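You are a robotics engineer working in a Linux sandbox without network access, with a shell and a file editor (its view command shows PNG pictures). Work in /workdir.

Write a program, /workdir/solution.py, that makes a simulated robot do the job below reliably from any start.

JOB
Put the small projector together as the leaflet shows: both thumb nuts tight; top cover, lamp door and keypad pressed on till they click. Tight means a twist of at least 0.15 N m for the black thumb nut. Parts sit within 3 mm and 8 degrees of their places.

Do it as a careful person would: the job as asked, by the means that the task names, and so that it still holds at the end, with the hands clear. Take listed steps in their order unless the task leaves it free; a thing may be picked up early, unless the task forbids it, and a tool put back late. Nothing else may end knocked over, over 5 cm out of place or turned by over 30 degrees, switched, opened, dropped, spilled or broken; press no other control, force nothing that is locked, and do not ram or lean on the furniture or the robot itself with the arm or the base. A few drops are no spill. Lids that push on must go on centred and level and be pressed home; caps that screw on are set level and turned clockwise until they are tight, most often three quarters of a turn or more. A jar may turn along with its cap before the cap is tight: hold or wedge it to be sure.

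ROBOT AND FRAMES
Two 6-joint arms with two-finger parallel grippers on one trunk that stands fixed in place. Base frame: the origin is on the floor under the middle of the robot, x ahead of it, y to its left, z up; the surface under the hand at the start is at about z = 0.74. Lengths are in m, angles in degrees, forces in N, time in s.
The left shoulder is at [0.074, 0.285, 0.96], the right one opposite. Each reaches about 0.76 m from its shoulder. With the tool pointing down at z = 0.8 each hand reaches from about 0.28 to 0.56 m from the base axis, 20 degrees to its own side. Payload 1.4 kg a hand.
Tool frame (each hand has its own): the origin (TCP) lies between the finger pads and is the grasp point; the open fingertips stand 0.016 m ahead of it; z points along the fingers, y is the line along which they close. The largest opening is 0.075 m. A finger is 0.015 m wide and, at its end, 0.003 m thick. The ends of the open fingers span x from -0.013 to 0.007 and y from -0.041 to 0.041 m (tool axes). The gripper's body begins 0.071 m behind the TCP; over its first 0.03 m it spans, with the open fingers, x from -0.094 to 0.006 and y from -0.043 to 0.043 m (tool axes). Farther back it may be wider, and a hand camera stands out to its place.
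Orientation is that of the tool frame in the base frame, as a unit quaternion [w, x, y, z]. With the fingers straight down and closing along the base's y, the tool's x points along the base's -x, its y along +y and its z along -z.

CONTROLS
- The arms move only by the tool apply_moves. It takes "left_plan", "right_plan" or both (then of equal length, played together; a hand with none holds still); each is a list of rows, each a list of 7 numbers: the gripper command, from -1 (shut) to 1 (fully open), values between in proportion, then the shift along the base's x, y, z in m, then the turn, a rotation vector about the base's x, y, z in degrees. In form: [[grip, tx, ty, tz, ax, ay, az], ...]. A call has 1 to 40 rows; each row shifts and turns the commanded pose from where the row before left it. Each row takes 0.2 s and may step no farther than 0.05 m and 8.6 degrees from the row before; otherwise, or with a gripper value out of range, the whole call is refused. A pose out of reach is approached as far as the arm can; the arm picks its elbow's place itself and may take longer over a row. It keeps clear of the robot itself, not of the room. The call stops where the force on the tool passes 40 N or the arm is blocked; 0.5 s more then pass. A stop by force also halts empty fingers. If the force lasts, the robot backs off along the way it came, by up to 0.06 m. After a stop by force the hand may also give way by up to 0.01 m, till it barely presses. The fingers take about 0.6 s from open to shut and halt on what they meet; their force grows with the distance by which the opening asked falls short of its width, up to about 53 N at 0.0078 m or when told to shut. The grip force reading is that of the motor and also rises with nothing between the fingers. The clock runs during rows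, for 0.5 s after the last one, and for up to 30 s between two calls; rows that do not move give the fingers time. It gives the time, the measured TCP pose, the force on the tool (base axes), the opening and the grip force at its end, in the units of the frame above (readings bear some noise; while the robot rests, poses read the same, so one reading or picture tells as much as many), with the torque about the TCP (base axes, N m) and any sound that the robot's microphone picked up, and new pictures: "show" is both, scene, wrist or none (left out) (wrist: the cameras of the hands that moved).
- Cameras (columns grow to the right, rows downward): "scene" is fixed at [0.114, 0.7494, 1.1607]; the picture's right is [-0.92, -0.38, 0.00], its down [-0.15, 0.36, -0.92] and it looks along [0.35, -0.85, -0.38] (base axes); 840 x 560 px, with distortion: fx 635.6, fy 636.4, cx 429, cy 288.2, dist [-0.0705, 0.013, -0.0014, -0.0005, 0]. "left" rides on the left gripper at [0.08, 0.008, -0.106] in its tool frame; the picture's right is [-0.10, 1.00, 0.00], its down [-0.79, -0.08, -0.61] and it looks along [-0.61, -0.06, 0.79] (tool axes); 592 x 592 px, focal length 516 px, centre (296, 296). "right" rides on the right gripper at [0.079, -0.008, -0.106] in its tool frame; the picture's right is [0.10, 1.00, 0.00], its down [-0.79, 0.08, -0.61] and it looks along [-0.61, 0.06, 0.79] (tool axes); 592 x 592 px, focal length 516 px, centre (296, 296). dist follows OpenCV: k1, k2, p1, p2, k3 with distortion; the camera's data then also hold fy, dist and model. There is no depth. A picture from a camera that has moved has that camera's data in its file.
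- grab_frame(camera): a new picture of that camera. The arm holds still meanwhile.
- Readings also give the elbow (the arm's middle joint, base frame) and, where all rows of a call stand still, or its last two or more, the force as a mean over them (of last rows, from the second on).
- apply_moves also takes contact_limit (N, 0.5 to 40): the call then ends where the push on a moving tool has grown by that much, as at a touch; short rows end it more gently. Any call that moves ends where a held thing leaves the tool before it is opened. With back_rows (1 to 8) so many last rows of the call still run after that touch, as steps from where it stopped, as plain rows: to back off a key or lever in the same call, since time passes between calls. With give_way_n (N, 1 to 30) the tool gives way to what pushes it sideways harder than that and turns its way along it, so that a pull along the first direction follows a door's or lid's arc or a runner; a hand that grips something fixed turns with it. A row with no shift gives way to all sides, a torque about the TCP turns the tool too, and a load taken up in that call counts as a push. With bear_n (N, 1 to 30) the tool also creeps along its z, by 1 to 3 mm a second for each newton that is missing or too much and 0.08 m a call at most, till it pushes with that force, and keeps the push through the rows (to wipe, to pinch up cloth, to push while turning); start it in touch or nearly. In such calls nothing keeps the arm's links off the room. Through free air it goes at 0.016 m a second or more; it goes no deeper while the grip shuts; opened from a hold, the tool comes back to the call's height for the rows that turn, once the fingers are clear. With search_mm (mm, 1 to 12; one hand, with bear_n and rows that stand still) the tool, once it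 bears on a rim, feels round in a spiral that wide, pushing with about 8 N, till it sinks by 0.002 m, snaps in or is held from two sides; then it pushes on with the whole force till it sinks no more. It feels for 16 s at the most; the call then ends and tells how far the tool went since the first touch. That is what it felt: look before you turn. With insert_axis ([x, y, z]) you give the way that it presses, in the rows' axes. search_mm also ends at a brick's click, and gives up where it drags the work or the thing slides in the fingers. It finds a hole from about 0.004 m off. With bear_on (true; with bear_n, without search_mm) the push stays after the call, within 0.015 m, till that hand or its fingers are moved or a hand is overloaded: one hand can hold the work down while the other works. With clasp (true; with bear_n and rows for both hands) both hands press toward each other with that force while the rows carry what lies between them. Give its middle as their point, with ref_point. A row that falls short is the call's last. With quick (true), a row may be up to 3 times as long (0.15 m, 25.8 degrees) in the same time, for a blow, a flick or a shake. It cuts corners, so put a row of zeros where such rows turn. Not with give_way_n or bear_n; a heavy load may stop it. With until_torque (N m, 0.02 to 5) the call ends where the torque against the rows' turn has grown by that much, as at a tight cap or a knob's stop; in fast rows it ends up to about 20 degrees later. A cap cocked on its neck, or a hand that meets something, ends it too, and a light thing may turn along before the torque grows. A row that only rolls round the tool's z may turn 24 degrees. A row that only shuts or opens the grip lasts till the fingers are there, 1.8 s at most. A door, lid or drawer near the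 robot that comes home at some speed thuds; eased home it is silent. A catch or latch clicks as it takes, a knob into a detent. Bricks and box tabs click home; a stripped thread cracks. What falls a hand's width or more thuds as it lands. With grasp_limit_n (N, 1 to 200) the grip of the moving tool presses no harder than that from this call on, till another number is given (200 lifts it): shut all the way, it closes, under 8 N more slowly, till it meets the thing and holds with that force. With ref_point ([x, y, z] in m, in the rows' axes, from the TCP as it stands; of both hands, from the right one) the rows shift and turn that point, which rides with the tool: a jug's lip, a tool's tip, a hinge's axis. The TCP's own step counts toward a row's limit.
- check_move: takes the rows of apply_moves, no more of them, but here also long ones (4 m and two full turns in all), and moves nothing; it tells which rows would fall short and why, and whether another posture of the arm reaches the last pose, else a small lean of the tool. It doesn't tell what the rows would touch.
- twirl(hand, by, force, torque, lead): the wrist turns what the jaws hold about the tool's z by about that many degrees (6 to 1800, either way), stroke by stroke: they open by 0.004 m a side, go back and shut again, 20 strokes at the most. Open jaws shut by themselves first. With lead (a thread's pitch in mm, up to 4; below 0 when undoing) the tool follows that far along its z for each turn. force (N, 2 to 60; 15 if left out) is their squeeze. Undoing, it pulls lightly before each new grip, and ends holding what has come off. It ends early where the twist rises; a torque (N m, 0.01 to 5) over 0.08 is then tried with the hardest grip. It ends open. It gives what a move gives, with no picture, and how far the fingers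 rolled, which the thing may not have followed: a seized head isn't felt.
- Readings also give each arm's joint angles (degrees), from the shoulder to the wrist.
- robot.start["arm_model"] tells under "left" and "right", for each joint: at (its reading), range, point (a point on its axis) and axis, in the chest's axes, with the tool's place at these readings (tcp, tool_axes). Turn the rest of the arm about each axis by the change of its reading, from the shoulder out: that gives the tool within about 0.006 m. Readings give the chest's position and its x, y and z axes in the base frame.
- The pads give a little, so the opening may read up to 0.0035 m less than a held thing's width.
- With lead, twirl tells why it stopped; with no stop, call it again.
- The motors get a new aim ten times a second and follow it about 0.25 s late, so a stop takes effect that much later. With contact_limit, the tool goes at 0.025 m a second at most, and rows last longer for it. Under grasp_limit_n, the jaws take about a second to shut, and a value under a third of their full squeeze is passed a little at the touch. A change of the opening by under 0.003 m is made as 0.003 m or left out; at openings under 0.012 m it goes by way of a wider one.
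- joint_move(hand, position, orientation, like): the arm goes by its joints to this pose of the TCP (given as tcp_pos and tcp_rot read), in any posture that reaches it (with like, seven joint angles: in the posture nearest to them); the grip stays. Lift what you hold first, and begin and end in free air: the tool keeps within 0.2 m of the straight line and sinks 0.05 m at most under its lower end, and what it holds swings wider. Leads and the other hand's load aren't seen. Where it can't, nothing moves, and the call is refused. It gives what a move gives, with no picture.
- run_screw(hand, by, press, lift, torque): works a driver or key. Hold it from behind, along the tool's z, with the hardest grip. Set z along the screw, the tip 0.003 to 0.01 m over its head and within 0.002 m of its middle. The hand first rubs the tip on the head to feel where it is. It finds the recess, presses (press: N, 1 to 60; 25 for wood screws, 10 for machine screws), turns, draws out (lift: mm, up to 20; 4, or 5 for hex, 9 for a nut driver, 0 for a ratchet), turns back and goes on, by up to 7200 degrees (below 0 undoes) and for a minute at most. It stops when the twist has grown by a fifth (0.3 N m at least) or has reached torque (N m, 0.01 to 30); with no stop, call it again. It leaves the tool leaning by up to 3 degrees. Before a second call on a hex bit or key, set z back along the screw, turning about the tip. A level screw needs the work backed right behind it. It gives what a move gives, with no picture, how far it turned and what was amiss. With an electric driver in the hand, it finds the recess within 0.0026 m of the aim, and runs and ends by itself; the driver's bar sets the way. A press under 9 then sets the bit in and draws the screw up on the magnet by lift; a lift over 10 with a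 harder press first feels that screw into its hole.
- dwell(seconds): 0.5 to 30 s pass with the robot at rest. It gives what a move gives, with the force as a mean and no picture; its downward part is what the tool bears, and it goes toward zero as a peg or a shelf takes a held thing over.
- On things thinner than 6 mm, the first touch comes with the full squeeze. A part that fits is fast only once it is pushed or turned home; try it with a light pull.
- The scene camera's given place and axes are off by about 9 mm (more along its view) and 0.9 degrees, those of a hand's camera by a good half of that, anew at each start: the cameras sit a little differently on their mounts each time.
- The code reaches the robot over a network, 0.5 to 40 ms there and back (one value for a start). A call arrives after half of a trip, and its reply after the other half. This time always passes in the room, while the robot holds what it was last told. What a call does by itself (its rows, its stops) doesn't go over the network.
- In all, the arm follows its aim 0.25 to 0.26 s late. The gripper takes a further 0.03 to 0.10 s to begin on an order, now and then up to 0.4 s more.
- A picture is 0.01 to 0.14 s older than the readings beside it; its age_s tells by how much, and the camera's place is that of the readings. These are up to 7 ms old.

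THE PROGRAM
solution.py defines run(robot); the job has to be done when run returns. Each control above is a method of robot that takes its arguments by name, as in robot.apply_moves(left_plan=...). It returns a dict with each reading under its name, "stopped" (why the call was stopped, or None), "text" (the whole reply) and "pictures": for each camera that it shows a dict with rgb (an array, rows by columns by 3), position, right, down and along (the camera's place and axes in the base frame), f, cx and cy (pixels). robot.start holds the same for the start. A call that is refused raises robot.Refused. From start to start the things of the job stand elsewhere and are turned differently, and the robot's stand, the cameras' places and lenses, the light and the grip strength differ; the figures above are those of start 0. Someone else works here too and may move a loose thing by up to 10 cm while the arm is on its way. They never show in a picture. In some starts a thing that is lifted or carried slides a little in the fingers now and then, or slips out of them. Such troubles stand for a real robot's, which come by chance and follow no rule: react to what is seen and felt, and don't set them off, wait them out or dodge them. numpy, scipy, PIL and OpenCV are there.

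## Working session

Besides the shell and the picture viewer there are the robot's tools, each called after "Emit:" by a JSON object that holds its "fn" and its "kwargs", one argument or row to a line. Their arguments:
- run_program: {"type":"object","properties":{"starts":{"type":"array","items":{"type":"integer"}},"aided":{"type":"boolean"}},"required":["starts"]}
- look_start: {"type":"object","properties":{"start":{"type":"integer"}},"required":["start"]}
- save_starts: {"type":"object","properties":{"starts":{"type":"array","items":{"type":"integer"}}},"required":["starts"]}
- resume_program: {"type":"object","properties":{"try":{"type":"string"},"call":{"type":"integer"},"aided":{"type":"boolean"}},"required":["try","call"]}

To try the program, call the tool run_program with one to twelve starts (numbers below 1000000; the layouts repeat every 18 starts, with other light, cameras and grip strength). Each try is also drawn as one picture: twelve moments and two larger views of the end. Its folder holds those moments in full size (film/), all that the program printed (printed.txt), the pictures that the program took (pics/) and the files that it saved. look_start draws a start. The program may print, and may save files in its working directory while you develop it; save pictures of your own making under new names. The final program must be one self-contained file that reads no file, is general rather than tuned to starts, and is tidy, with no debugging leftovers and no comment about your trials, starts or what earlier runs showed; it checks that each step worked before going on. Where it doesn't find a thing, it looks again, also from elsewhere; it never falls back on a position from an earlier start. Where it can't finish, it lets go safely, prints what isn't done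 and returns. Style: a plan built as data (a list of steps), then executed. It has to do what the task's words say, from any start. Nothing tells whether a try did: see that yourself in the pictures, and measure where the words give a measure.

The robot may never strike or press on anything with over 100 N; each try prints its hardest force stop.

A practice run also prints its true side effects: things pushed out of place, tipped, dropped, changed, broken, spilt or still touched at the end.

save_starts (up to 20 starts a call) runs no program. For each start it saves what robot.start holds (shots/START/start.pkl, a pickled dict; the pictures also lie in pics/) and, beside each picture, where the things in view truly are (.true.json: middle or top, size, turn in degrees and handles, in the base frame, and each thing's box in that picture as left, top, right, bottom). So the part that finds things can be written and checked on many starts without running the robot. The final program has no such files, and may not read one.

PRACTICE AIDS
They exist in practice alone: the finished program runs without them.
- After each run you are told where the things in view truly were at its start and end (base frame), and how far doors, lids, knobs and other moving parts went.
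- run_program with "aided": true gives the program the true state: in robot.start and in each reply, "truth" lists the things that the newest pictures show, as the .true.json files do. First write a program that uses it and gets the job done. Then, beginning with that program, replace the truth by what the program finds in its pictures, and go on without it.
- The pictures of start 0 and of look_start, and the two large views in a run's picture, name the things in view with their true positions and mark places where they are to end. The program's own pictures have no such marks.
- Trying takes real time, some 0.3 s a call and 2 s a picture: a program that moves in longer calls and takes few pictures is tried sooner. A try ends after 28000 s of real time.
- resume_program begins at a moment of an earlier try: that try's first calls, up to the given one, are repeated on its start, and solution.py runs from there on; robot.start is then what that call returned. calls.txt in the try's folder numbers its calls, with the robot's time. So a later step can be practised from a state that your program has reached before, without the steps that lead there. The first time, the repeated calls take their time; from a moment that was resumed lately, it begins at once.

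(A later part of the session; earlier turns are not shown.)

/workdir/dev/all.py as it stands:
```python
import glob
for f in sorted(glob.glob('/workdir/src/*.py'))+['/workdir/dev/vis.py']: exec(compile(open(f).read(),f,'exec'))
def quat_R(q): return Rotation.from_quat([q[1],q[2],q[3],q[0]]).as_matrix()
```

```bash
cd /workdir; cat src/j_job.py; cat dev/trace.py dev/show.py
```

```text
# ---------------------------------------------------------------- the job

SQUEEZE = {"case": 50, "cover": 50, "keypad": 45, "door": 45}
ON_BENCH = np.array([1, 1, 0.2, 0.2, 0.2, 1])
LET_GO = np.array([1.2, 1.2, 2, 2, 2, 1.5])
STIFF, TIGHT, PITCH = 0.12, 0.25, 0.0008
OFFSETS = [(0, 0), (0, 0), (1.1, 0), (-1.1, 0), (0, 1), (0, -1), (2, 0), (-2, 0)]
SEATED = np.array([0.3, 0.3, 0.3, 0.3, 0.3, 0.6])


class Job(Scout):
    """What the robot can do with the things on its bench."""

    def __init__(self, robot):
        super().__init__(robot)
        self.shunned, self.case_goal = [], None

    # ---- handling

    def pick(self, arm, thing, grip, start):
        """Takes a thing, whose pose the grip sees as start, and lifts it."""
        self.use(arm)
        self.world.put_turned(thing, start)
        goal = lambda: thing.T @ grip.G
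        arm.grip = FULL_OPENING
        arm.travel(arm.above(goal(), FULL_OPENING, 0.016))
        self.world.loosen(thing, ON_BENCH * (1, 1, 0, 0, 0, 1))
        if not self.see(arm, thing):
            self.shunned.append(goal())
            raise Lost(thing)
        spare = grip.clearance(arm.relief(thing), thing.T)
        if not spare or not np.isfinite(strain(arm, goal())):
            raise Trouble(f"no room to grip the {thing.kind.title}")
        arm.grip = grip.opening(max(TIGHT_ROOM, (TIGHT_ROOM + spare / 1000) / 2))
        reach = carry(thing.T, thing.shape.corners)[:, 2].max() - carry(goal(), FINGERTIP)[2]
        arm.settle(raised(goal(), min(reach, 0.016) + 0.008), 1.0, 4)
        arm.descend(goal())
        arm.set_grip(0.0, grasp_limit_n=SQUEEZE.get(thing.sort, 30))
        if abs(arm.opening - grip.width + 0.0008) > min(0.004, grip.width * 0.6):
            self.shunned.append(goal())
            raise Trouble(f"the fingers missed the {thing.kind.title}")
        moved = inv(arm.T) @ thing.T @ grip.G
        between = pose((moved[0, 3], 0, moved[2, 3]), ry(turn_of(moved)[1]))
        self.world.put(thing, arm.T @ between @ inv(grip.G), (1.2, 0.5, 1.2, 0.6, 0.8, 0.6), arm.eye)
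        arm.held, arm.hold, thing.fitted = thing, grip, False
        arm.go(arm.above(arm.T, spare=0.012 + 0.016 * (thing.sort in LARGE)), pace=0.4)

    def check_hold(self, arm):
        if arm.opening < 0.0012:
            raise Lost(arm.held)

    def holding(self, thing):
        return next((arm for arm in self.arms.values() if arm.held is thing), None)

    def let_go(self, arm, T, spreads, host=None):
        """Opens as far as there is room, rises, and looks at the thing, which is taken to be at T."""
        thing, grip = arm.held, Grip(inv(arm.held.local), arm.opening + 0.0005)
        spare = grip.clearance(arm.relief(), T)
        arm.set_grip(grip.opening(TIGHT_ROOM + max(0, spare - 2) / 2000))
        self.world.put(thing, T, spreads, host)
        arm.held = None
        self.withdraw(arm)
        return self.see(arm, thing)

    def withdraw(self, arm):
        """Straight up out of the work, and only then wide open."""
        arm.go(arm.above(arm.T, FULL_OPENING, 0.012), pace=0.4)
        arm.set_grip(FULL_OPENING)

    def set_down(self, arm, T):
        thing = arm.held
        goal = lambda height: raised(T, height) @ inv(thing.local)
        arm.travel(arm.above(goal(0), spare=0.02))
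        self.check_hold(arm)
        self.see(arm)
        arm.settle(goal(0.012), 3.0, 3)
        arm.descend(goal(-0.0005), 0.1)
        at = thing.T
        if not self.let_go(arm, flat(*at[:2, 3], BENCH, yaw_of(at)), ON_BENCH * (2, 2, 1, 1, 1, 2)):
            raise Lost(thing)

    def put_away(self, arm):
        """Sets what an arm holds on a free spot nearby."""
        thing = arm.held
        self.use(arm)
        room = self.bench.room([(t.shape, t.T) for t in self.world.known(thing)])
        spots, margins = spots_for(thing.sort, room, self.bench)
        costs = bench_cost(arm, spots @ inv(thing.local)) + 5 * np.linalg.norm(spots[..., :3, 3] - arm.T[:3, 3], axis=-1)
        costs += np.where(margins > 0.008, 0.05 / np.maximum(margins, 0.008), np.inf)
        if not np.isfinite(costs.min(initial=np.inf)):
            raise Trouble(f"there is no room for the {thing.kind.title}")
        self.set_down(arm, spots[np.unravel_index(costs.argmin(), costs.shape)])

    def stir(self, arm, T, radius):
        """Bears lightly on a rim and moves in a widening spiral, so that what is held can drop in."""
        turns = np.arange(1, 25) / 8
        path = [shifted(T, rz(360 * t)[:, 0] * radius * (1 + t) / 4) for t in turns] + [T]
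        arm.move([arm.aim_for(P, 2.5) for P in path], pace=0.2)

    def feel_in(self, arm, goal, S):
        """Lowers the held part past the rim that guides it; if it stays on the rim, learns from that."""
        thing, world = arm.held, self.world
        seat, host = SEATS[thing.name], world[SEATS[thing.name].host]
        first = max(seat.depth, seat.entry - 0.005)
        below_rim = lambda: (goal(seat.entry) - arm.T)[2, 3] > 0.0038 and length((goal(0) - arm.T)[:2, 3]) < 0.0045
        arm.heard = ""
        arm.move([arm.aim_for(goal(seat.entry)), arm.aim_for(goal(first), 3)], pace=0.08)
        if not below_rim() or seat.shallow:
            self.stir(arm, goal(first), 0.006)
        if thing.sort == "cover":
            return True
        if seat.host == "cover":
            thing.fast = arm.push(goal(0))
            if thing.fast:
                return True
        elif below_rim() and not seat.shallow:
            arm.move([arm.aim_for(goal(seat.depth), 3)], pace=0.1)
            return True
        world.flex(arm.eye)
        world.loosen(world["case"], ON_BENCH * (1, 1, 0, 0, 0, 0.5))
        if self.see(arm, thing, host) and thing.sort == "nut" and world.could_be_at(thing, host, raised(S, seat.depth)):
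            return True
        if seat.host == "case":
            world.touches(thing, host, raised(S, seat.entry))
        return False

    def peek(self, arm, T):
        """A pose beside T from which the camera sees as much as it can of the case past what is held."""
        view, case = copy.copy(self.view), self.world["case"]

        def seen(P):
            view.camera, view.fingers = P @ inv(arm.eye.fingers), [(view.mask, P)]
            return Outline(view, case.shape, case.T, [(arm.held.shape, P @ arm.held.local)]).trust.sum()

        beside = [arm.above(shifted(T, rz(angle)[:, 0] * far)) for angle in range(0, 360, 30) for far in (0.03, 0.06)]
        return max([T] + [P for P in beside if strain(arm, P) < 4], key=seen)

    def line_up(self, arm, S):
        """Brings the held part over its place; returns the tool's pose as a function of the part's height."""
        thing = arm.held
        seat = SEATS[thing.name]
        host, case = self.world[seat.host], self.world["case"]
        goal = lambda height: raised(host.T @ S, height) @ inv(thing.local)
        over = arm.above(goal(seat.entry), spare=0.014)
        arm.travel(self.peek(arm, over) if thing.sort == "cover" else over)
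        self.check_hold(arm)
        self.world.loosen(case, ON_BENCH * (0.5, 0.5, 0, 0, 0, 0.3))
        if not self.see(arm, host):
            raise Lost(case)
        if thing.sort == "cover":
            arm.go(over, pace=0.4)
        arm.settle(goal(seat.entry + 0.006), 0.9, 3)
        self.see(arm)
        return goal

    def insert(self, arm, S):
        """Puts the held part into its place, which is S on its host, and lets go."""
        thing, world = arm.held, self.world
        seat = SEATS[thing.name]
        host, goal = world[seat.host], self.line_up(arm, S)
        for offset in OFFSETS:
            aside = lambda height: goal(height) @ flat(*np.r_[offset, 0] / 1000)
            arm.settle(aside(seat.entry + 0.004), 0.35, 7)
            if self.feel_in(arm, aside, S):
                break
            arm.go(raised(arm.T, 0.007 + max(0.0, (goal(seat.entry) - arm.T)[2, 3])), pace=0.1)
            self.check_hold(arm)
            self.see(arm)
        else:
            raise Trouble(f"the {thing.kind.title} does not go in")
        if thing.sort == "nut":
            G = inv(thing.local)
            at = lambda angle: raised(host.T @ S @ flat(0, 0, 0, -angle), seat.depth) @ G
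            S = S @ flat(0, 0, 0, -self.stroke(arm, at, swing_of(arm, at(0))[1])[0])
            goal = lambda height: raised(host.T @ S, height) @ G
        arm.go(goal(max(seat.depth, (arm.T - goal(0))[2, 3])))
        world.loosen(world["case"], ON_BENCH * (1, 1, 0, 0, 0, 0.5))
        rest = raised(S, seat.depth * seat.shallow)
        if not self.let_go(arm, host.T @ rest, LET_GO * (1 + (thing.sort == "cover")), host) and not thing.fast:
            raise Lost(thing)
        thing.fitted = thing.fast or self.is_seated(thing, rest)
        if thing.fitted and thing.sort != "cover":
            world.put(thing, host.T @ rest, SEATED, host)
            world["case"].shape = Shape(case_solids(min(12, sum(t.fitted for t in world.known()))))

    def stroke(self, arm, at, span):
        """Turns a nut clockwise, bearing down so that the case stays put; tells how far, and whether it was stopped."""
        path = [arm.aim_for(at(angle), 6) for angle in np.linspace(0, span, int(span / 14) + 2)]
        stopped = arm.play([0.0] + path, pace=2, until_torque=STIFF, grasp_limit_n=21) is not None
        if abs(arm.opening - 0.0215) > 0.003:
            raise Trouble("the fingers lost the thumb nut")
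        return wrap(yaw_of(at(0) @ inv(arm.T)) - 120) + 120, stopped

    def snug_up(self, arm, at, angles, idle):
        """Turns on in small steps with a firm grip; tells whether the twist came to be as much above idle as is due."""
        arm.set_grip(0.0, grasp_limit_n=36)
        for angle in angles:
            arm.move([arm.aim_for(at(angle), 8)])
            if arm.torque > idle + TIGHT:
                return True
        return False

    def is_seated(self, thing, rest):
        """Whether a part is seen in its place; the cover need only be near enough for its posts to guide it."""
        middle, leeway = flat(*thing.kind.middle), 2 if thing.sort == "cover" else 1
        off = min((twist(thing.local @ middle, S @ middle) for S in copies(thing.sort, rest)), key=lambda off: abs(off[5]))
        return (length(off[:2]) < 2 * leeway and off[2] < 2 * leeway ** 2 and length(off[3:5]) < 3 + leeway
                and (abs(off[5]) < 4 or thing.kind.symmetry == ROUND))

    def recover(self, lost=None):
        """After trouble: rises with what is held, or lets go of what is not, so that the work can go on."""
        arm = self.working
        if arm is not None and arm.held is not None and (arm.opening < 0.0012 or arm.grip > 0):
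            lost, arm.held = arm.held, None
        if lost is not None:
            lost.forget()
        if arm is None:
            return
        if arm.held is not None:
            arm.go(arm.above(arm.T, spare=0.015), pace=0.3)
            return
        if arm.grip == 0:
            arm.set_grip(max(0.0125, arm.opening + 2 * TIGHT_ROOM))
        self.withdraw(arm)

    # ---- the steps of the plan

    def hop(self, thing, goals, final, reserved=()):
        """Takes a thing up and sets it on a free spot, or holds it for a goal; returns the arm and that goal."""
        for arm in self.arms.values():
            if arm.held not in (None, thing):
                self.put_away(arm)
        if not thing.certain:
            self.find(thing)
        arm = self.holding(thing)
        if arm is None:
            arm, grip, start, _ = Route(self, thing, goals(), final, reserved).first_grip(self.shunned)
            if arm is None:
                raise Trouble(f"no grip reaches the {thing.kind.title}")
            self.pick(arm, thing, grip, start)
        self.use(arm)
        self.check_hold(arm)
        self.see(arm)
        distance, angle = gap_between(arm.hold.G, inv(thing.local))
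        grip = arm.hold if distance < 0.003 + 0.004 * (thing.sort in LARGE) and angle < 5 else Grip(inv(thing.local), arm.hold.width)
        T, is_goal, _ = Route(self, thing, goals(), final, reserved).destination(arm, grip)
        if T is None:
            self.put_away(arm)
        elif not is_goal:
            self.set_down(arm, T)
        return arm, T if is_goal else None

    def place_case(self):
        """One move toward a place of the case where the hands can work in it; tells whether it is there."""
        case = self.world["case"]
        if not case.certain:
            self.find(case)
        if self.case_goal is None:
            self.case_goal = best_case_place(self)
            if gap_between(self.case_goal, case.T)[0] < 1e-6:
                return True
        T = self.case_goal
        for thing in self.world.known(case):
            if thing.name in SEATS and thing.sort != "cover" and (self.holding(thing) or in_the_way(thing, T, 0.015)):
                self.hop(thing, lambda: copies(thing.sort, T @ SEATS[thing.name].in_case),
                         lambda arm, tools: seat_cost(arm, thing.sort, tools), seated_scene(T, thing.name))
                return False
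        arm, goal = self.hop(case, lambda: T[None], bench_cost)
        if goal is not None:
            self.case_goal = None
            self.set_down(arm, goal)
        return False

    def fit(self, name):
        """One move of a part toward its place; tells whether it is there."""
        thing, seat = self.world[name], SEATS[name]
        host = self.world[seat.host]
        if not self.world["case"].known:
            self.find(self.world["case"])
        arm, goal = self.hop(thing, lambda: copies(thing.sort, host.T @ seat.S),
                             lambda arm, tools: seat_cost(arm, thing.sort, tools))
        if goal is not None:
            self.insert(arm, min(copies(thing.sort, seat.S), key=lambda S: gap_between(host.T @ S, goal)[1]))
        return thing.fitted

    def press(self, name):
        """Presses a part home with the shut fingertips, unless it has clicked already; tells whether it has."""
        thing, seat = self.world[name], SEATS[name]
        if not (thing.fitted or self.fit(name)) or thing.fast:
            return thing.fast
        grips = [upright_grip((0, 0, thing.shape.high[2] * 1000), yaw, tilt, 0, 0) for yaw in YAWS for tilt in (0, 10, 20, 30)]
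        _, arm, G = min(((strain(arm, thing.T @ grip.G) + (tilt_of(grip.G) / 15) ** 2 + 0.5 * (arm is not self.working), arm, grip.G)
                         for arm in self.arms.values() for grip in grips), key=lambda option: option[0])
        self.use(arm)
        arm.travel(arm.above(thing.T @ G, spare=0.03))
        self.see(arm, thing)
        arm.grip = 0.0
        arm.settle(raised(thing.T @ G, 0.008), 1.5, 2)
        arm.heard = ""
        thing.fitted = thing.fast = arm.push(thing.T @ G)
        self.withdraw(arm)
        self.world.loosen(self.world["case"], ON_BENCH * (1.5, 1.5, 0, 0, 0, 1))
        if thing.fast:
            self.world.put(thing, thing.parent.T @ seat.S, SEATED, thing.parent)
        else:
            self.world.loosen(thing, LET_GO)
        self.see(arm, thing)
        return thing.fast

    def tighten(self, name):
        """Runs a thumb nut down its stud, stroke by stroke, and tightens it; tells whether it is tight."""
        nut, case, seat = self.world[name], self.world["case"], SEATS[name]
        if not (nut.fitted and case.known or self.fit(name)):
            return False
        G, options = upright_grip(GRIPS["nut"][0][:3], 0, 0, 0, 0).G, []
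        for arm in self.arms.values():
            for S in copies("nut", seat.S)[::2]:
                first, last = swing_of(arm, case.T @ S @ G)
                options.append((last - first + 40 * (arm is self.working), arm, S @ flat(0, 0, 0, -first), last - first))
        _, arm, S, span = max(options, key=lambda option: option[0])
        if span < 30:
            raise Trouble("no hand can turn at the stud")
        at = lambda angle: raised(case.T @ S @ flat(0, 0, 0, -angle), (nut.local - S)[2, 3]) @ G
        self.use(arm)
        arm.grip, idle = 0.04, [0.08]
        arm.travel(arm.above(at(0)))
        for _ in range(int(3400 / span) + 2):
            self.world.loosen(case, ON_BENCH * (1.5, 1.5, 0, 0, 0, 1))
            if not self.see(arm, case):
                raise Lost(case)
            arm.settle(at(0), 1.8, 3)
            angle, stopped = self.stroke(arm, at, span)
            if stopped or arm.torque > np.median(idle) + STIFF:
                nut.fast = self.snug_up(arm, at, np.arange(angle + 1, min(angle + 30, span + 10), 2), np.median(idle))
            else:
                idle.append(arm.torque)
            nut.local[2, 3] = max(seat.S[2, 3], nut.local[2, 3] - PITCH * angle / 360 - nut.fast)
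            arm.move([arm.aim_for(at(wrap(yaw_of(at(0) @ inv(arm.T)) - 120) + 120)), 0.04])
            if nut.fast:
                self.withdraw(arm)
                return True
            arm.move([arm.aim_for(raised(at(back), 0.003)) for back in np.linspace(angle, 0, int(angle / 22) + 2)], pace=3)
        raise Trouble("the thumb nut does not get tight")

    def stand_clear(self):
        """Sets down whatever is still held and takes both hands away from the work."""
        for arm in self.arms.values():
            if arm.held is not None:
                self.put_away(arm)
        if self.working is not None:
            self.park(self.working)
        return True

# ======== development instrumentation
import pickle,time,traceback,os,io,zlib,sys
np.set_printoptions(precision=1,suppress=True,linewidth=200)
DEV=dict(log=[],t=0.0,truth={},verbose=False,t0=time.time(),out=None,brief=[],n=0,step=0)
def say(*a):
    if DEV['out'] is None: DEV['out']=open('trace.txt','w')
    print(f"{DEV['t']:6.1f}",*a,file=DEV['out'],flush=True)
def extra(o): return {k:v for k,v in o.items() if not k.startswith('stopped in') and not any(k.startswith(p) for p in('left_','right_','chest','truth','pictures','text','time_s')) and 'allow a turn' not in k and 'so far' not in k and v}
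class Proxy:
    def __init__(s,r): s._r=r; s.start=r.start; s.Refused=r.Refused
    def __getattr__(s,n):
        f=getattr(s._r,n)
        def call(**k):
            o=f(**k); DEV['t']=o.get('time_s',DEV['t']); DEV['n']+=1
            if n=='grab_frame': DEV['truth']=o.get('truth')
            elif extra(o): say('      !',n,{a:b for a,b in k.items() if 'plan' not in a},extra(o))
            return o
        return call
def wrap_(cls,name,before=None,after=None):
    f=getattr(cls,name)
    def g(self,*a,**k):
        c=before(self,*a,**k) if before else None
        r=f(self,*a,**k)
        if after: after(self,r,c,*a,**k)
        return r
    setattr(cls,name,g)
_obs=Map.observe
def observe_(self,view,thing,slack=None):
    T=thing.T; f=_obs(self,view,thing,slack); d=twist(f.T,T)
    if f.count>=25 and (DEV['verbose'] or not thing.fitted or thing.sort in('nut','cover')): view.__dict__.setdefault('notes',[]).append(f"{thing.name}{'' if slack is None else '~'} {f.share:.2f}/{f.count}"+(f" s{f.surprise:.0f}" if f.surprise>8 else '')+(f" d{length(d[:3]):.1f},{length(d[3:]):.1f}")+('' if f.good else ' REJ'))
    return f
Map.observe=observe_
def snap(job,arm,view):
    DEV['log'].append(dict(t=DEV['t'],hand=arm.hand,jpg=cv2.imencode('.jpg',np.clip(view.raw,0,255).astype(np.uint8),[1,94])[1],f=view.f,centre=view.centre,cam=view.camera,tool=arm.T,read=view.read,opening=arm.opening,things={t.name:t.T for t in job.world.known()},truth=DEV['truth'],held=arm.held and arm.held.name,parts=sum(t.fitted for t in job.world.known())))
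def after_see(job,r,c,arm,*w):
    snap(job,arm,job.view); say(f"    see#{len(DEV['log'])-1}",' | '.join(getattr(job.view,'notes',[])))
wrap_(Scout,'see',after=after_see)
def after_scan(job,r,c,arm):
    snap(job,arm,job.view); say(f"    scan#{len(DEV['log'])-1}",arm.hand,' '.join(f'{t.name}:{t.merit:.1f}' for t in r),'| missing',len(job.missing()))
wrap_(Scout,'scan',after=after_scan)
def note(x): DEV['brief'].append(x)
wrap_(Scout,'find',before=lambda j,t:(say('  FIND',t.name),note('F')))
wrap_(Scout,'chart',after=lambda j,r,c,v:(say('  CHART',[t.name for t in j.missing()],{t.name:(*(t.T[:3,3]*1000).round().astype(int).tolist(),round(yaw_of(t.T)),round(lean_of(t.T))) for t in j.world.known()}),note(f'{len(v)}v')))
wrap_(Arm,'settle',before=lambda a,*x,**k:DEV['t'],after=lambda a,r,c,T,*x,**k:say('    settled',a.miss(T),'%.0fs'%(DEV['t']-c)))
wrap_(Arm,'descend',after=lambda a,r,c,T,*x,**k:say('    descended',a.miss(T)))
wrap_(Arm,'push',after=lambda a,r,c,T:say('    pushed',r,twist(a.T,T)))
wrap_(Arm,'set_grip',after=lambda a,r,c,o,**k:o==0 and say('    closed %.1f'%(a.opening*1000),a.reply[a.hand+'_grasp_force']))
wrap_(Job,'pick',before=lambda j,a,t,g,s:say('  PICK',t.name,a.hand,'at',s[:2,3]*1000,'tilt %.0f w %.0f'%(tilt_of(s@g.G),g.width*1000)))
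wrap_(Job,'set_down',before=lambda j,a,T:(say('  SET',a.held.name,T[:2,3]*1000,round(yaw_of(T))),note('h')))
wrap_(Job,'insert',before=lambda j,a,S:say('  INSERT',a.held.name,a.hand,'tilt %.0f'%tilt_of(S@inv(a.held.local))))
wrap_(Job,'feel_in',after=lambda j,r,c,a,goal,*e:(say('    felt',r,twist(a.T,goal(0)),a.reply[a.hand+'_contact_force']),r or note('x')))
def after_seated(j,r,c,t,rest):
    S=min(copies(t.sort,rest),key=lambda S:gap_between(t.local,S)[1]); say('    seated' if r else '    NOT SEATED',twist(t.local,S)); r or note('N')
wrap_(Job,'is_seated',after=after_seated)
def after_play(a,r,c,path,*x,**k): DEV.setdefault('moves',[]).append(dict(t=DEV['t'],side=a.side,before=c,aim=a.aim,read=a.read,F=a.reply[a.hand+'_contact_force'],M=a.reply[a.hand+'_wrist_torque'],why=r,held=a.held and a.held.name,opening=a.opening))
wrap_(Arm,'play',before=lambda a,*x,**k:(a.aim,a.read),after=after_play)
wrap_(Map,'could_be_at',after=lambda w,r,c,t,h,S:say('    could be',r,w.relation(t,h,S)[0],np.sqrt(np.diag(w.relation(t,h,S)[2]))))
wrap_(Job,'stir',before=lambda j,a,T,*x:twist(a.T,T)[:3],after=lambda j,r,c,a,T,*x:(say('    stirred',c,'->',twist(a.T,T),a.force),note('s')))
wrap_(Job,'stroke',after=lambda j,r,c,a,at,*x:say('    stroke',round(r[0]),r[1],twist(a.T,at(r[0])),a.force,a.torque,'%.1f'%(a.opening*1000)))
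wrap_(Job,'snug_up',after=lambda j,r,c,a,*x:say('    snug',r,a.torque,x[-1]))
def before_recover(j,*a):
    say('  RECOVER',a and a[0] and a[0].name); note('T')
wrap_(Job,'recover',before=before_recover)
_ti=Trouble.__init__
def ti_(s,*a): _ti(s,*a); say('  TROUBLE',*a)
Trouble.__init__=ti_
SHARED={**{id(k):('kind',n) for n,k in KINDS.items()},**{id(k.shape):('shape',n) for n,k in KINDS.items()}}
class Pk(pickle.Pickler):
    def persistent_id(s,o):
        if isinstance(o,Proxy): return ('robot',0)
        if isinstance(o,type) and globals().get(o.__name__) is o and o is not Rotation: return ('cls',o.__name__)
        return SHARED.get(id(o))
def dump(job,i):
    j=copy.copy(job); j.view=j.fits=None; j.lookouts={a:l.view for a,l in job.lookouts.items()}; j.bench=copy.copy(job.bench); j.bench.points=j.bench.ground=None
    c=job.world['case']; sh,c.shape=c.shape,None; b=io.BytesIO(); Pk(b).dump(j); c.shape=sh
    pickle.dump(dict(step=i,t=DEV['t'],job=zlib.compress(b.getvalue())),open(f'state{i}.pkl','wb'))
def restore(robot,blob):
    d=pickle.loads(blob)
    class Up(pickle.Unpickler):
        def persistent_load(s,p): return robot if p[0]=='robot' else globals()[p[1]] if p[0]=='cls' else KINDS[p[1]] if p[0]=='kind' else KINDS[p[1]].shape
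    j=Up(io.BytesIO(zlib.decompress(d['job']))).load(); b=j.bench; DEV['t']=d['t']
    b.points=b.CORNER+np.moveaxis(np.indices(b.SIZE),0,-1)*b.CELL; b.ground=np.dstack([b.points,np.full(b.SIZE,BENCH)]).reshape(-1,3)
    j.lookouts={a:Lookouts(a,v,b.places) for a,v in j.lookouts.items()}
    j.world['case'].shape=Shape(case_solids(min(12,sum(t.fitted for t in j.world.known()))))
    return j,d['step']
def save_logs():
    pickle.dump(DEV['log'],open('log.pkl','wb')); pickle.dump(DEV.get('moves'),open('moves.pkl','wb'))
_carry=carry_out
def carry_out(job,step):
    i=PLAN.index(step) if step in PLAN else 99
    if i>DEV.get('stop',99) and i<99: return 'stopped for the test'
    say('STEP',i,step.words,'call',DEV['n']); DEV['step']=i; note(f' {i}:')
    if 0<i<99: dump(job,i)
    return _carry(job,step)
_run=run
def run(robot):
    global Job
    robot=Proxy(robot)
    try:
        if 'BLOB' in globals():
            job,first=restore(robot,BLOB)
            if 'patch' in globals(): patch(job)
            for step in PLAN[first:]:
                why=carry_out(job,step)
                if why: print('FAILED',step.words,why); break
            carry_out(job,LAST_STEP)
        else: _run(robot)
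    except Exception: traceback.print_exc(file=sys.stdout); say(traceback.format_exc())
    finally:
        save_logs(); import re; print(re.sub(r' \d+:(?= |$)','',''.join(DEV['brief'])),'| step',DEV['step'],'real %.0f cpu %.0f'%(time.time()-DEV['t0'],time.process_time()))
# show.py run i j k ... : overlays of the believed poses on logged pictures
exec(open('/workdir/dev/all.py').read())
import glob
def load(run):
    r,_,st=str(run).partition('.'); return pickle.load(open(glob.glob(f'/workdir/runs/{int(r):03d}_start{st or "*"}/log.pkl')[0],'rb'))
def view_of(l):
    v=View(dict(rgb=cv2.imdecode(l['jpg'],1),f=l['f'],cx=l['centre'][0]+.5,cy=l['centre'][1]+.5),l['cam'],[(gripper_shape(l['opening'],.8),l['tool'])])
    v.raw=cv2.imdecode(l['jpg'],1).astype(np.float32); v.rgb=(v.raw*v.gain).astype(np.float32); v.opponent=(v.rgb@TO_OPPONENT).astype(np.float32); return v
def items_of(l): return {n:(Shape(case_solids(min(12,l['parts']))) if n=='case' and l.get('parts') else KINDS[n.split()[0]].shape,T) for n,T in l['things'].items() if n!='leaflet'}
if __name__=='__main__':
    a=[x for x in sys.argv[2:] if x[0]!='-']; o=dict(x[1:].split('=') for x in sys.argv[2:] if x[0]=='-')
    L=load(sys.argv[1]); ims=[]; box_=eval(o.get('box','(0,0,592,440)'))
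    for i in a:
        if ':' in i: L=load(i.split(':')[0]); i=i.split(':')[1]
        l=L[int(i.rstrip('r'))]; ims.append(overlay(view_of(l),[] if i[-1]=='r' else list(items_of(l).values()),box_=box_,zoom=float(o.get('z',1.3))))
    sheet('/workdir/v/s.jpg',ims,int(o.get('c',2)),a)
```

```bash
cd /workdir; cut -c1-210 runs/021_start2/trace.txt | sed -n 1,110p
```

```text
   0.0 STEP 0 find all the parts call 0
   9.8     scan#0 right case:2.5 spacer 2:1.7 video:1.8 optics:2.0 keypad:2.4 fan:1.8 nut 1:2.0 spacer 1:1.9 speaker:1.6 | missing 10
  20.5     scan#1 right case:2.5 video:2.0 optics:2.0 keypad:2.4 door:2.5 cover:2.8 | missing 8
  30.9     scan#2 right case:2.5 mains:2.0 spacer 2:1.7 ballast:1.2 holder:2.4 wheel:1.4 blower:2.6 speaker:1.6 | missing 3
  39.6     scan#3 left cover:2.9 | missing 3
  46.2     scan#4 left video:2.0 optics:2.0 keypad:2.4 door:2.5 nut 2:1.8 cover:2.9 | missing 2
  51.8     scan#5 left case:2.5 optics:2.0 cover:2.9 ballast:1.2 | missing 2
  56.8     scan#6 left cover:2.9 | missing 2
  59.8     scan#7 left  | missing 2
  65.3     scan#8 right case:2.5 mains:2.0 ballast:1.2 spacer 2:1.7 holder:2.4 wheel:1.4 blower:2.6 filter:1.7 speaker:1.6 lamp:2.4 | missing 0
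  71.3     scan#9 right case:2.5 mains:2.0 ballast:1.2 optics:2.0 cover:2.9 | missing 0
  76.5     scan#10 right case:2.5 spacer 1:1.9 mains:2.0 spacer 2:1.7 optics:2.0 fan:1.8 keypad:2.4 holder:2.4 wheel:1.4 nut 1:2.0 door:2.5 blower:2.6 filter:1.7 speaker:1.6 cover:2.9 | missing 0
  76.5   CHART [] {'case': (547, -106, 740, -91, 0), 'cover': (690, 136, 740, -81, 0), 'holder': (446, -363, 740, 2, 0), 'leaflet': (800, -100, 740, 3, 0), 'wheel': (447, -363, 748, 2, 0), 'optics': (689, -80, 
  76.5 STEP 1 set the bottom case where the hands can work in it call 28
  76.5   PICK video left at [512.3  95.8] tilt 0 w 23
  87.7     see#11 cover 0.91/67 d1.0,0.2 | video 0.93/810 d1.3,0.3
  91.0     settled [-0.8 -0.5 -1.  -0.1  0.3 -0.1] 3s
  92.0     descended [ 0.3 -1.  -0.9 -0.2  0.1 -0. ]
  93.3     closed 23.1 26.6
  94.1     see#12 video 0.83/542 d1.7,0.2 | cover 0.78/42 s11 d3.6,0.2 | door 0.36/59 d1.7,0.3 REJ
  94.1   SET video [496. 384.] 105
 101.4     see#13 video 0.90/555 d0.3,0.3 | door 0.89/89 d2.2,0.1 | nut 2 0.98/164 d0.9,0.7
 104.6     settled [ 1.1 -0.4  0.9 -0.2 -0.2 -0. ] 3s
 106.5     descended [ 0.9 -0.9 -1.9 -0.3 -0.1 -0. ]
 109.8     see#14 video 0.92/818 d2.9,0.2
 109.8   PICK spacer 1 right at [411.  -80.4] tilt -0 w 12
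 120.9     see#15 case 0.93/455 d2.0,0.1 | nut 1 0.96/94 d0.9,0.8 | spacer 1 1.00/81 d0.4,0.8
 124.3     settled [-0.4 -0.1 -1.2 -0.1  0.2 -0. ] 3s
 125.2     descended [ 0.2  0.4 -1.   0.2 -0.  -0. ]
 126.6     closed 10.6 26.5
 127.3     see#16 spacer 1 0.79/64 d0.7,0.3 | case 0.98/149 d1.3,0.1 | nut 1 0.95/169 d0.3,0.7
 127.3   SET spacer 1 [ 472. -528.] -30
 132.4     see#17 spacer 1 0.77/64 d0.2,0.1 | holder 0.88/380 d3.1,0.3 | mains 0.83/88 d0.8,0.1 | lamp 0.97/126 d2.3,0.1 | blower 0.93/508 d0.9,0.2 | wheel 1.00/93 d0.3,0.0
 135.8     settled [ 2.1 -0.8  2.8 -0.3 -0.8  0.2] 3s
 137.6     descended [ 0.  -0.1 -1.8 -0.1 -0.4  0.1]
 140.1     see#18 holder 0.69/197 d1.1,0.0 | lamp 0.95/141 d0.2,0.3 | spacer 1 0.97/135 d1.0,0.3
 140.1   PICK nut 1 right at [409.2 -32.1] tilt -0 w 22
 146.0     see#19 case 0.87/261 d1.5,0.1 | keypad 0.90/77 d0.4,0.1 | nut 1 0.97/143 d0.5,0.0
 151.1     settled [ 0.2 -0.3  0.4 -0.   0.1  0.1] 5s
 152.1     descended [ 0.3 -0.6 -0.3 -0.   0.1  0.1]
 153.4     closed 21.3 25.8
 154.2     see#20 nut 1 0.93/103 d1.3,0.6 | case 0.91/120 d1.6,0.1 | keypad 0.81/43 d0.6,0.0
 154.2   SET nut 1 [ 376. -504.] -90
 158.6     see#21 nut 1 0.88/103 d0.4,0.1 | holder 0.75/357 d1.3,0.1 | mains 0.94/134 s10 d1.0,0.1 | lamp 0.87/437 d2.1,0.2
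 161.8     settled [-1.2 -0.  -0.5  0.3  0.2 -0.2] 3s
 163.0     descended [-0.4  0.3 -0.3  0.1  0.1 -0.2]
 166.3     see#22 holder 0.56/364 d0.9,0.1 | lamp 0.89/258 d0.4,0.0 | nut 1 0.96/146 d1.7,0.1 | spacer 1 0.99/136 d0.3,0.1
 166.3   PICK case right at [ 547.3 -104.4] tilt 0 w 3
 170.3     see#23 case 0.96/900 d0.7,0.2 | keypad 0.94/159 d0.6,0.1
 175.3     settled [ 0.3  0.6  0.7 -0.  -0.3 -0.1] 5s
 176.4     descended [-0.5  0.7  0.3 -0.  -0.3 -0.1]
 177.4     closed 2.6 56.1
 178.7     see#24 case 0.87/900 d0.9,0.4
 178.7   SET case [440. -80.] 90
 186.0     see#25 case 0.93/900 d0.2,0.1
 189.3     settled [ 0.1  1.2  0.7  0.4 -0.1  0.5] 3s
 191.2     descended [-2.   0.8 -3.   0.1  0.3  0.4]
 194.3     see#26 case 0.95/900 d1.7,0.2 | speaker 1.00/76 d1.2,0.1
 194.3 STEP 2 fit the colour wheel call 103
 194.3   PICK wheel right at [ 447.3 -362.2] tilt -0 w 44
 203.7     see#27 case 0.92/155 d0.5,0.1 | holder 0.93/530 s9 d1.0,0.2 | mains 0.83/340 s9 d0.7,0.1 | fan 0.93/217 d0.1,0.1 | filter 0.94/410 d0.3,0.1 | wheel 0.94/332 d0.3,0.2
 207.2     settled [-0.   0.   0.3 -0.1  0.1  0.2] 4s
 208.3     descended [-0.3  0.   0.1 -0.1  0.1  0. ]
 209.7     closed 43.3 26.4
 210.5     see#28 wheel 0.94/344 d0.7,0.7 | holder 0.93/380 d1.3,0.2 | mains 0.92/236 d0.2,0.0 | fan 0.96/92 s12 d0.7,0.2 | filter 0.97/356 d0.1,0.1 | speaker 1.00/85 d0.1,0.1 | spacer 2 1.00/82 d0.4,0.9
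 210.5   INSERT wheel right tilt -0
 214.1     see#29 wheel 0.99/338 d0.1,0.1 | case 0.97/900 d0.4,0.1 | door 0.99/57 d0.4,0.2 | keypad 0.81/103 d0.4,0.1
 217.4     settled [ 0.3  0.8  1.2 -0.  -0.2  0.1] 3s
 217.4     see#30 wheel 0.83/338 d0.1,0.1 | case 0.97/900 d1.4,0.1 | keypad 0.98/44 d0.2,0.1
 228.6     settled [ 0.2 -0.6 -0.5  0.   0.1  0.1] 11s
 231.4     felt True [ 1.   1.3 -0.6  0.5  0.3 -0.1] [4.7, 3.4, 4.9]
 234.8     see#31 case 0.97/900 d1.2,0.1 | wheel 0.94/328 d1.4,0.1 | keypad 0.92/294 d0.7,0.0
 234.8     seated [ 0.3  0.1 -1.4 -0.1 -0.1 -0. ]
 234.8 STEP 3 fit the optical unit call 130
 234.8   PICK optics right at [689.2 -78.7] tilt 56 w 24
 239.9     see#32 cover 0.79/254 d2.8,0.4 | optics 0.49/626 d2.7,0.2 REJ | optics~ 0.49/625 d2.7,0.2 REJ
 239.9   TROUBLE the optical unit is not where it was
 239.9   RECOVER optics
 241.7   FIND optics
 244.5     scan#33 right case:2.5 optics:1.8 cover:2.9 | missing 0
 244.5   PICK optics right at [689.5 -78.8] tilt 56 w 24
 250.8     see#34 cover 0.81/253 d1.2,0.2 | optics 0.49/625 d3.5,0.6 REJ | optics~ 0.50/622 d3.5,0.7 REJ
 250.8   TROUBLE the optical unit is not where it was
 250.8   RECOVER optics
 252.8   FIND optics
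 255.5     scan#35 right case:2.5 optics:1.8 cover:2.9 | missing 0
 255.5   PICK optics right at [689.4 -78.7] tilt 56 w 24
 261.8     see#36 cover 0.81/257 d1.4,0.2 | optics 0.48/630 s9 d3.8,0.5 REJ | optics~ 0.48/632 d3.9,0.6 REJ
 261.8   TROUBLE the optical unit is not where it was
 261.8   RECOVER optics
 263.7   FIND optics
 266.5     scan#37 right case:2.5 optics:1.8 cover:2.9 | missing 0
 266.5   PICK optics right at [689.4 -78.6] tilt 56 w 24
 272.7     see#38 cover 0.77/256 d1.8,0.2 | optics 0.44/630 d1.7,0.4 REJ | optics~ 0.48/630 d1.7,0.4 REJ
 272.7   TROUBLE the optical unit is not where it was
 272.7   RECOVER optics
 274.7   FIND optics
 277.4     scan#39 right case:2.5 optics:1.8 cover:2.9 | missing 0
 277.4   PICK optics right at [689.3 -78.6] tilt 56 w 24
 283.7     see#40 cover 0.82/251 d0.9,0.2 | optics 0.49/639 s11 d4.1,0.6 REJ | optics~ 0.49/640 d4.1,0.6 REJ
 283.7   TROUBLE the optical unit is not where it was
 283.7   RECOVER optics
 285.6   FIND optics
 288.5     scan#41 right case:2.5 optics:1.8 cover:2.9 | missing 0
 288.5   PICK optics right at [689.3 -78.6] tilt 56 w 24
 294.6     see#42 cover 0.81/250 d0.4,0.2 | optics 0.48/621 s11 d4.2,0.6 REJ | optics~ 0.48/625 d4.2,0.6 REJ
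 294.6   TROUBLE the optical unit is not where it was
 294.6   RECOVER optics
 296.4   FIND optics
 299.2     scan#43 right case:2.5 optics:1.8 cover:2.9 | missing 0
```

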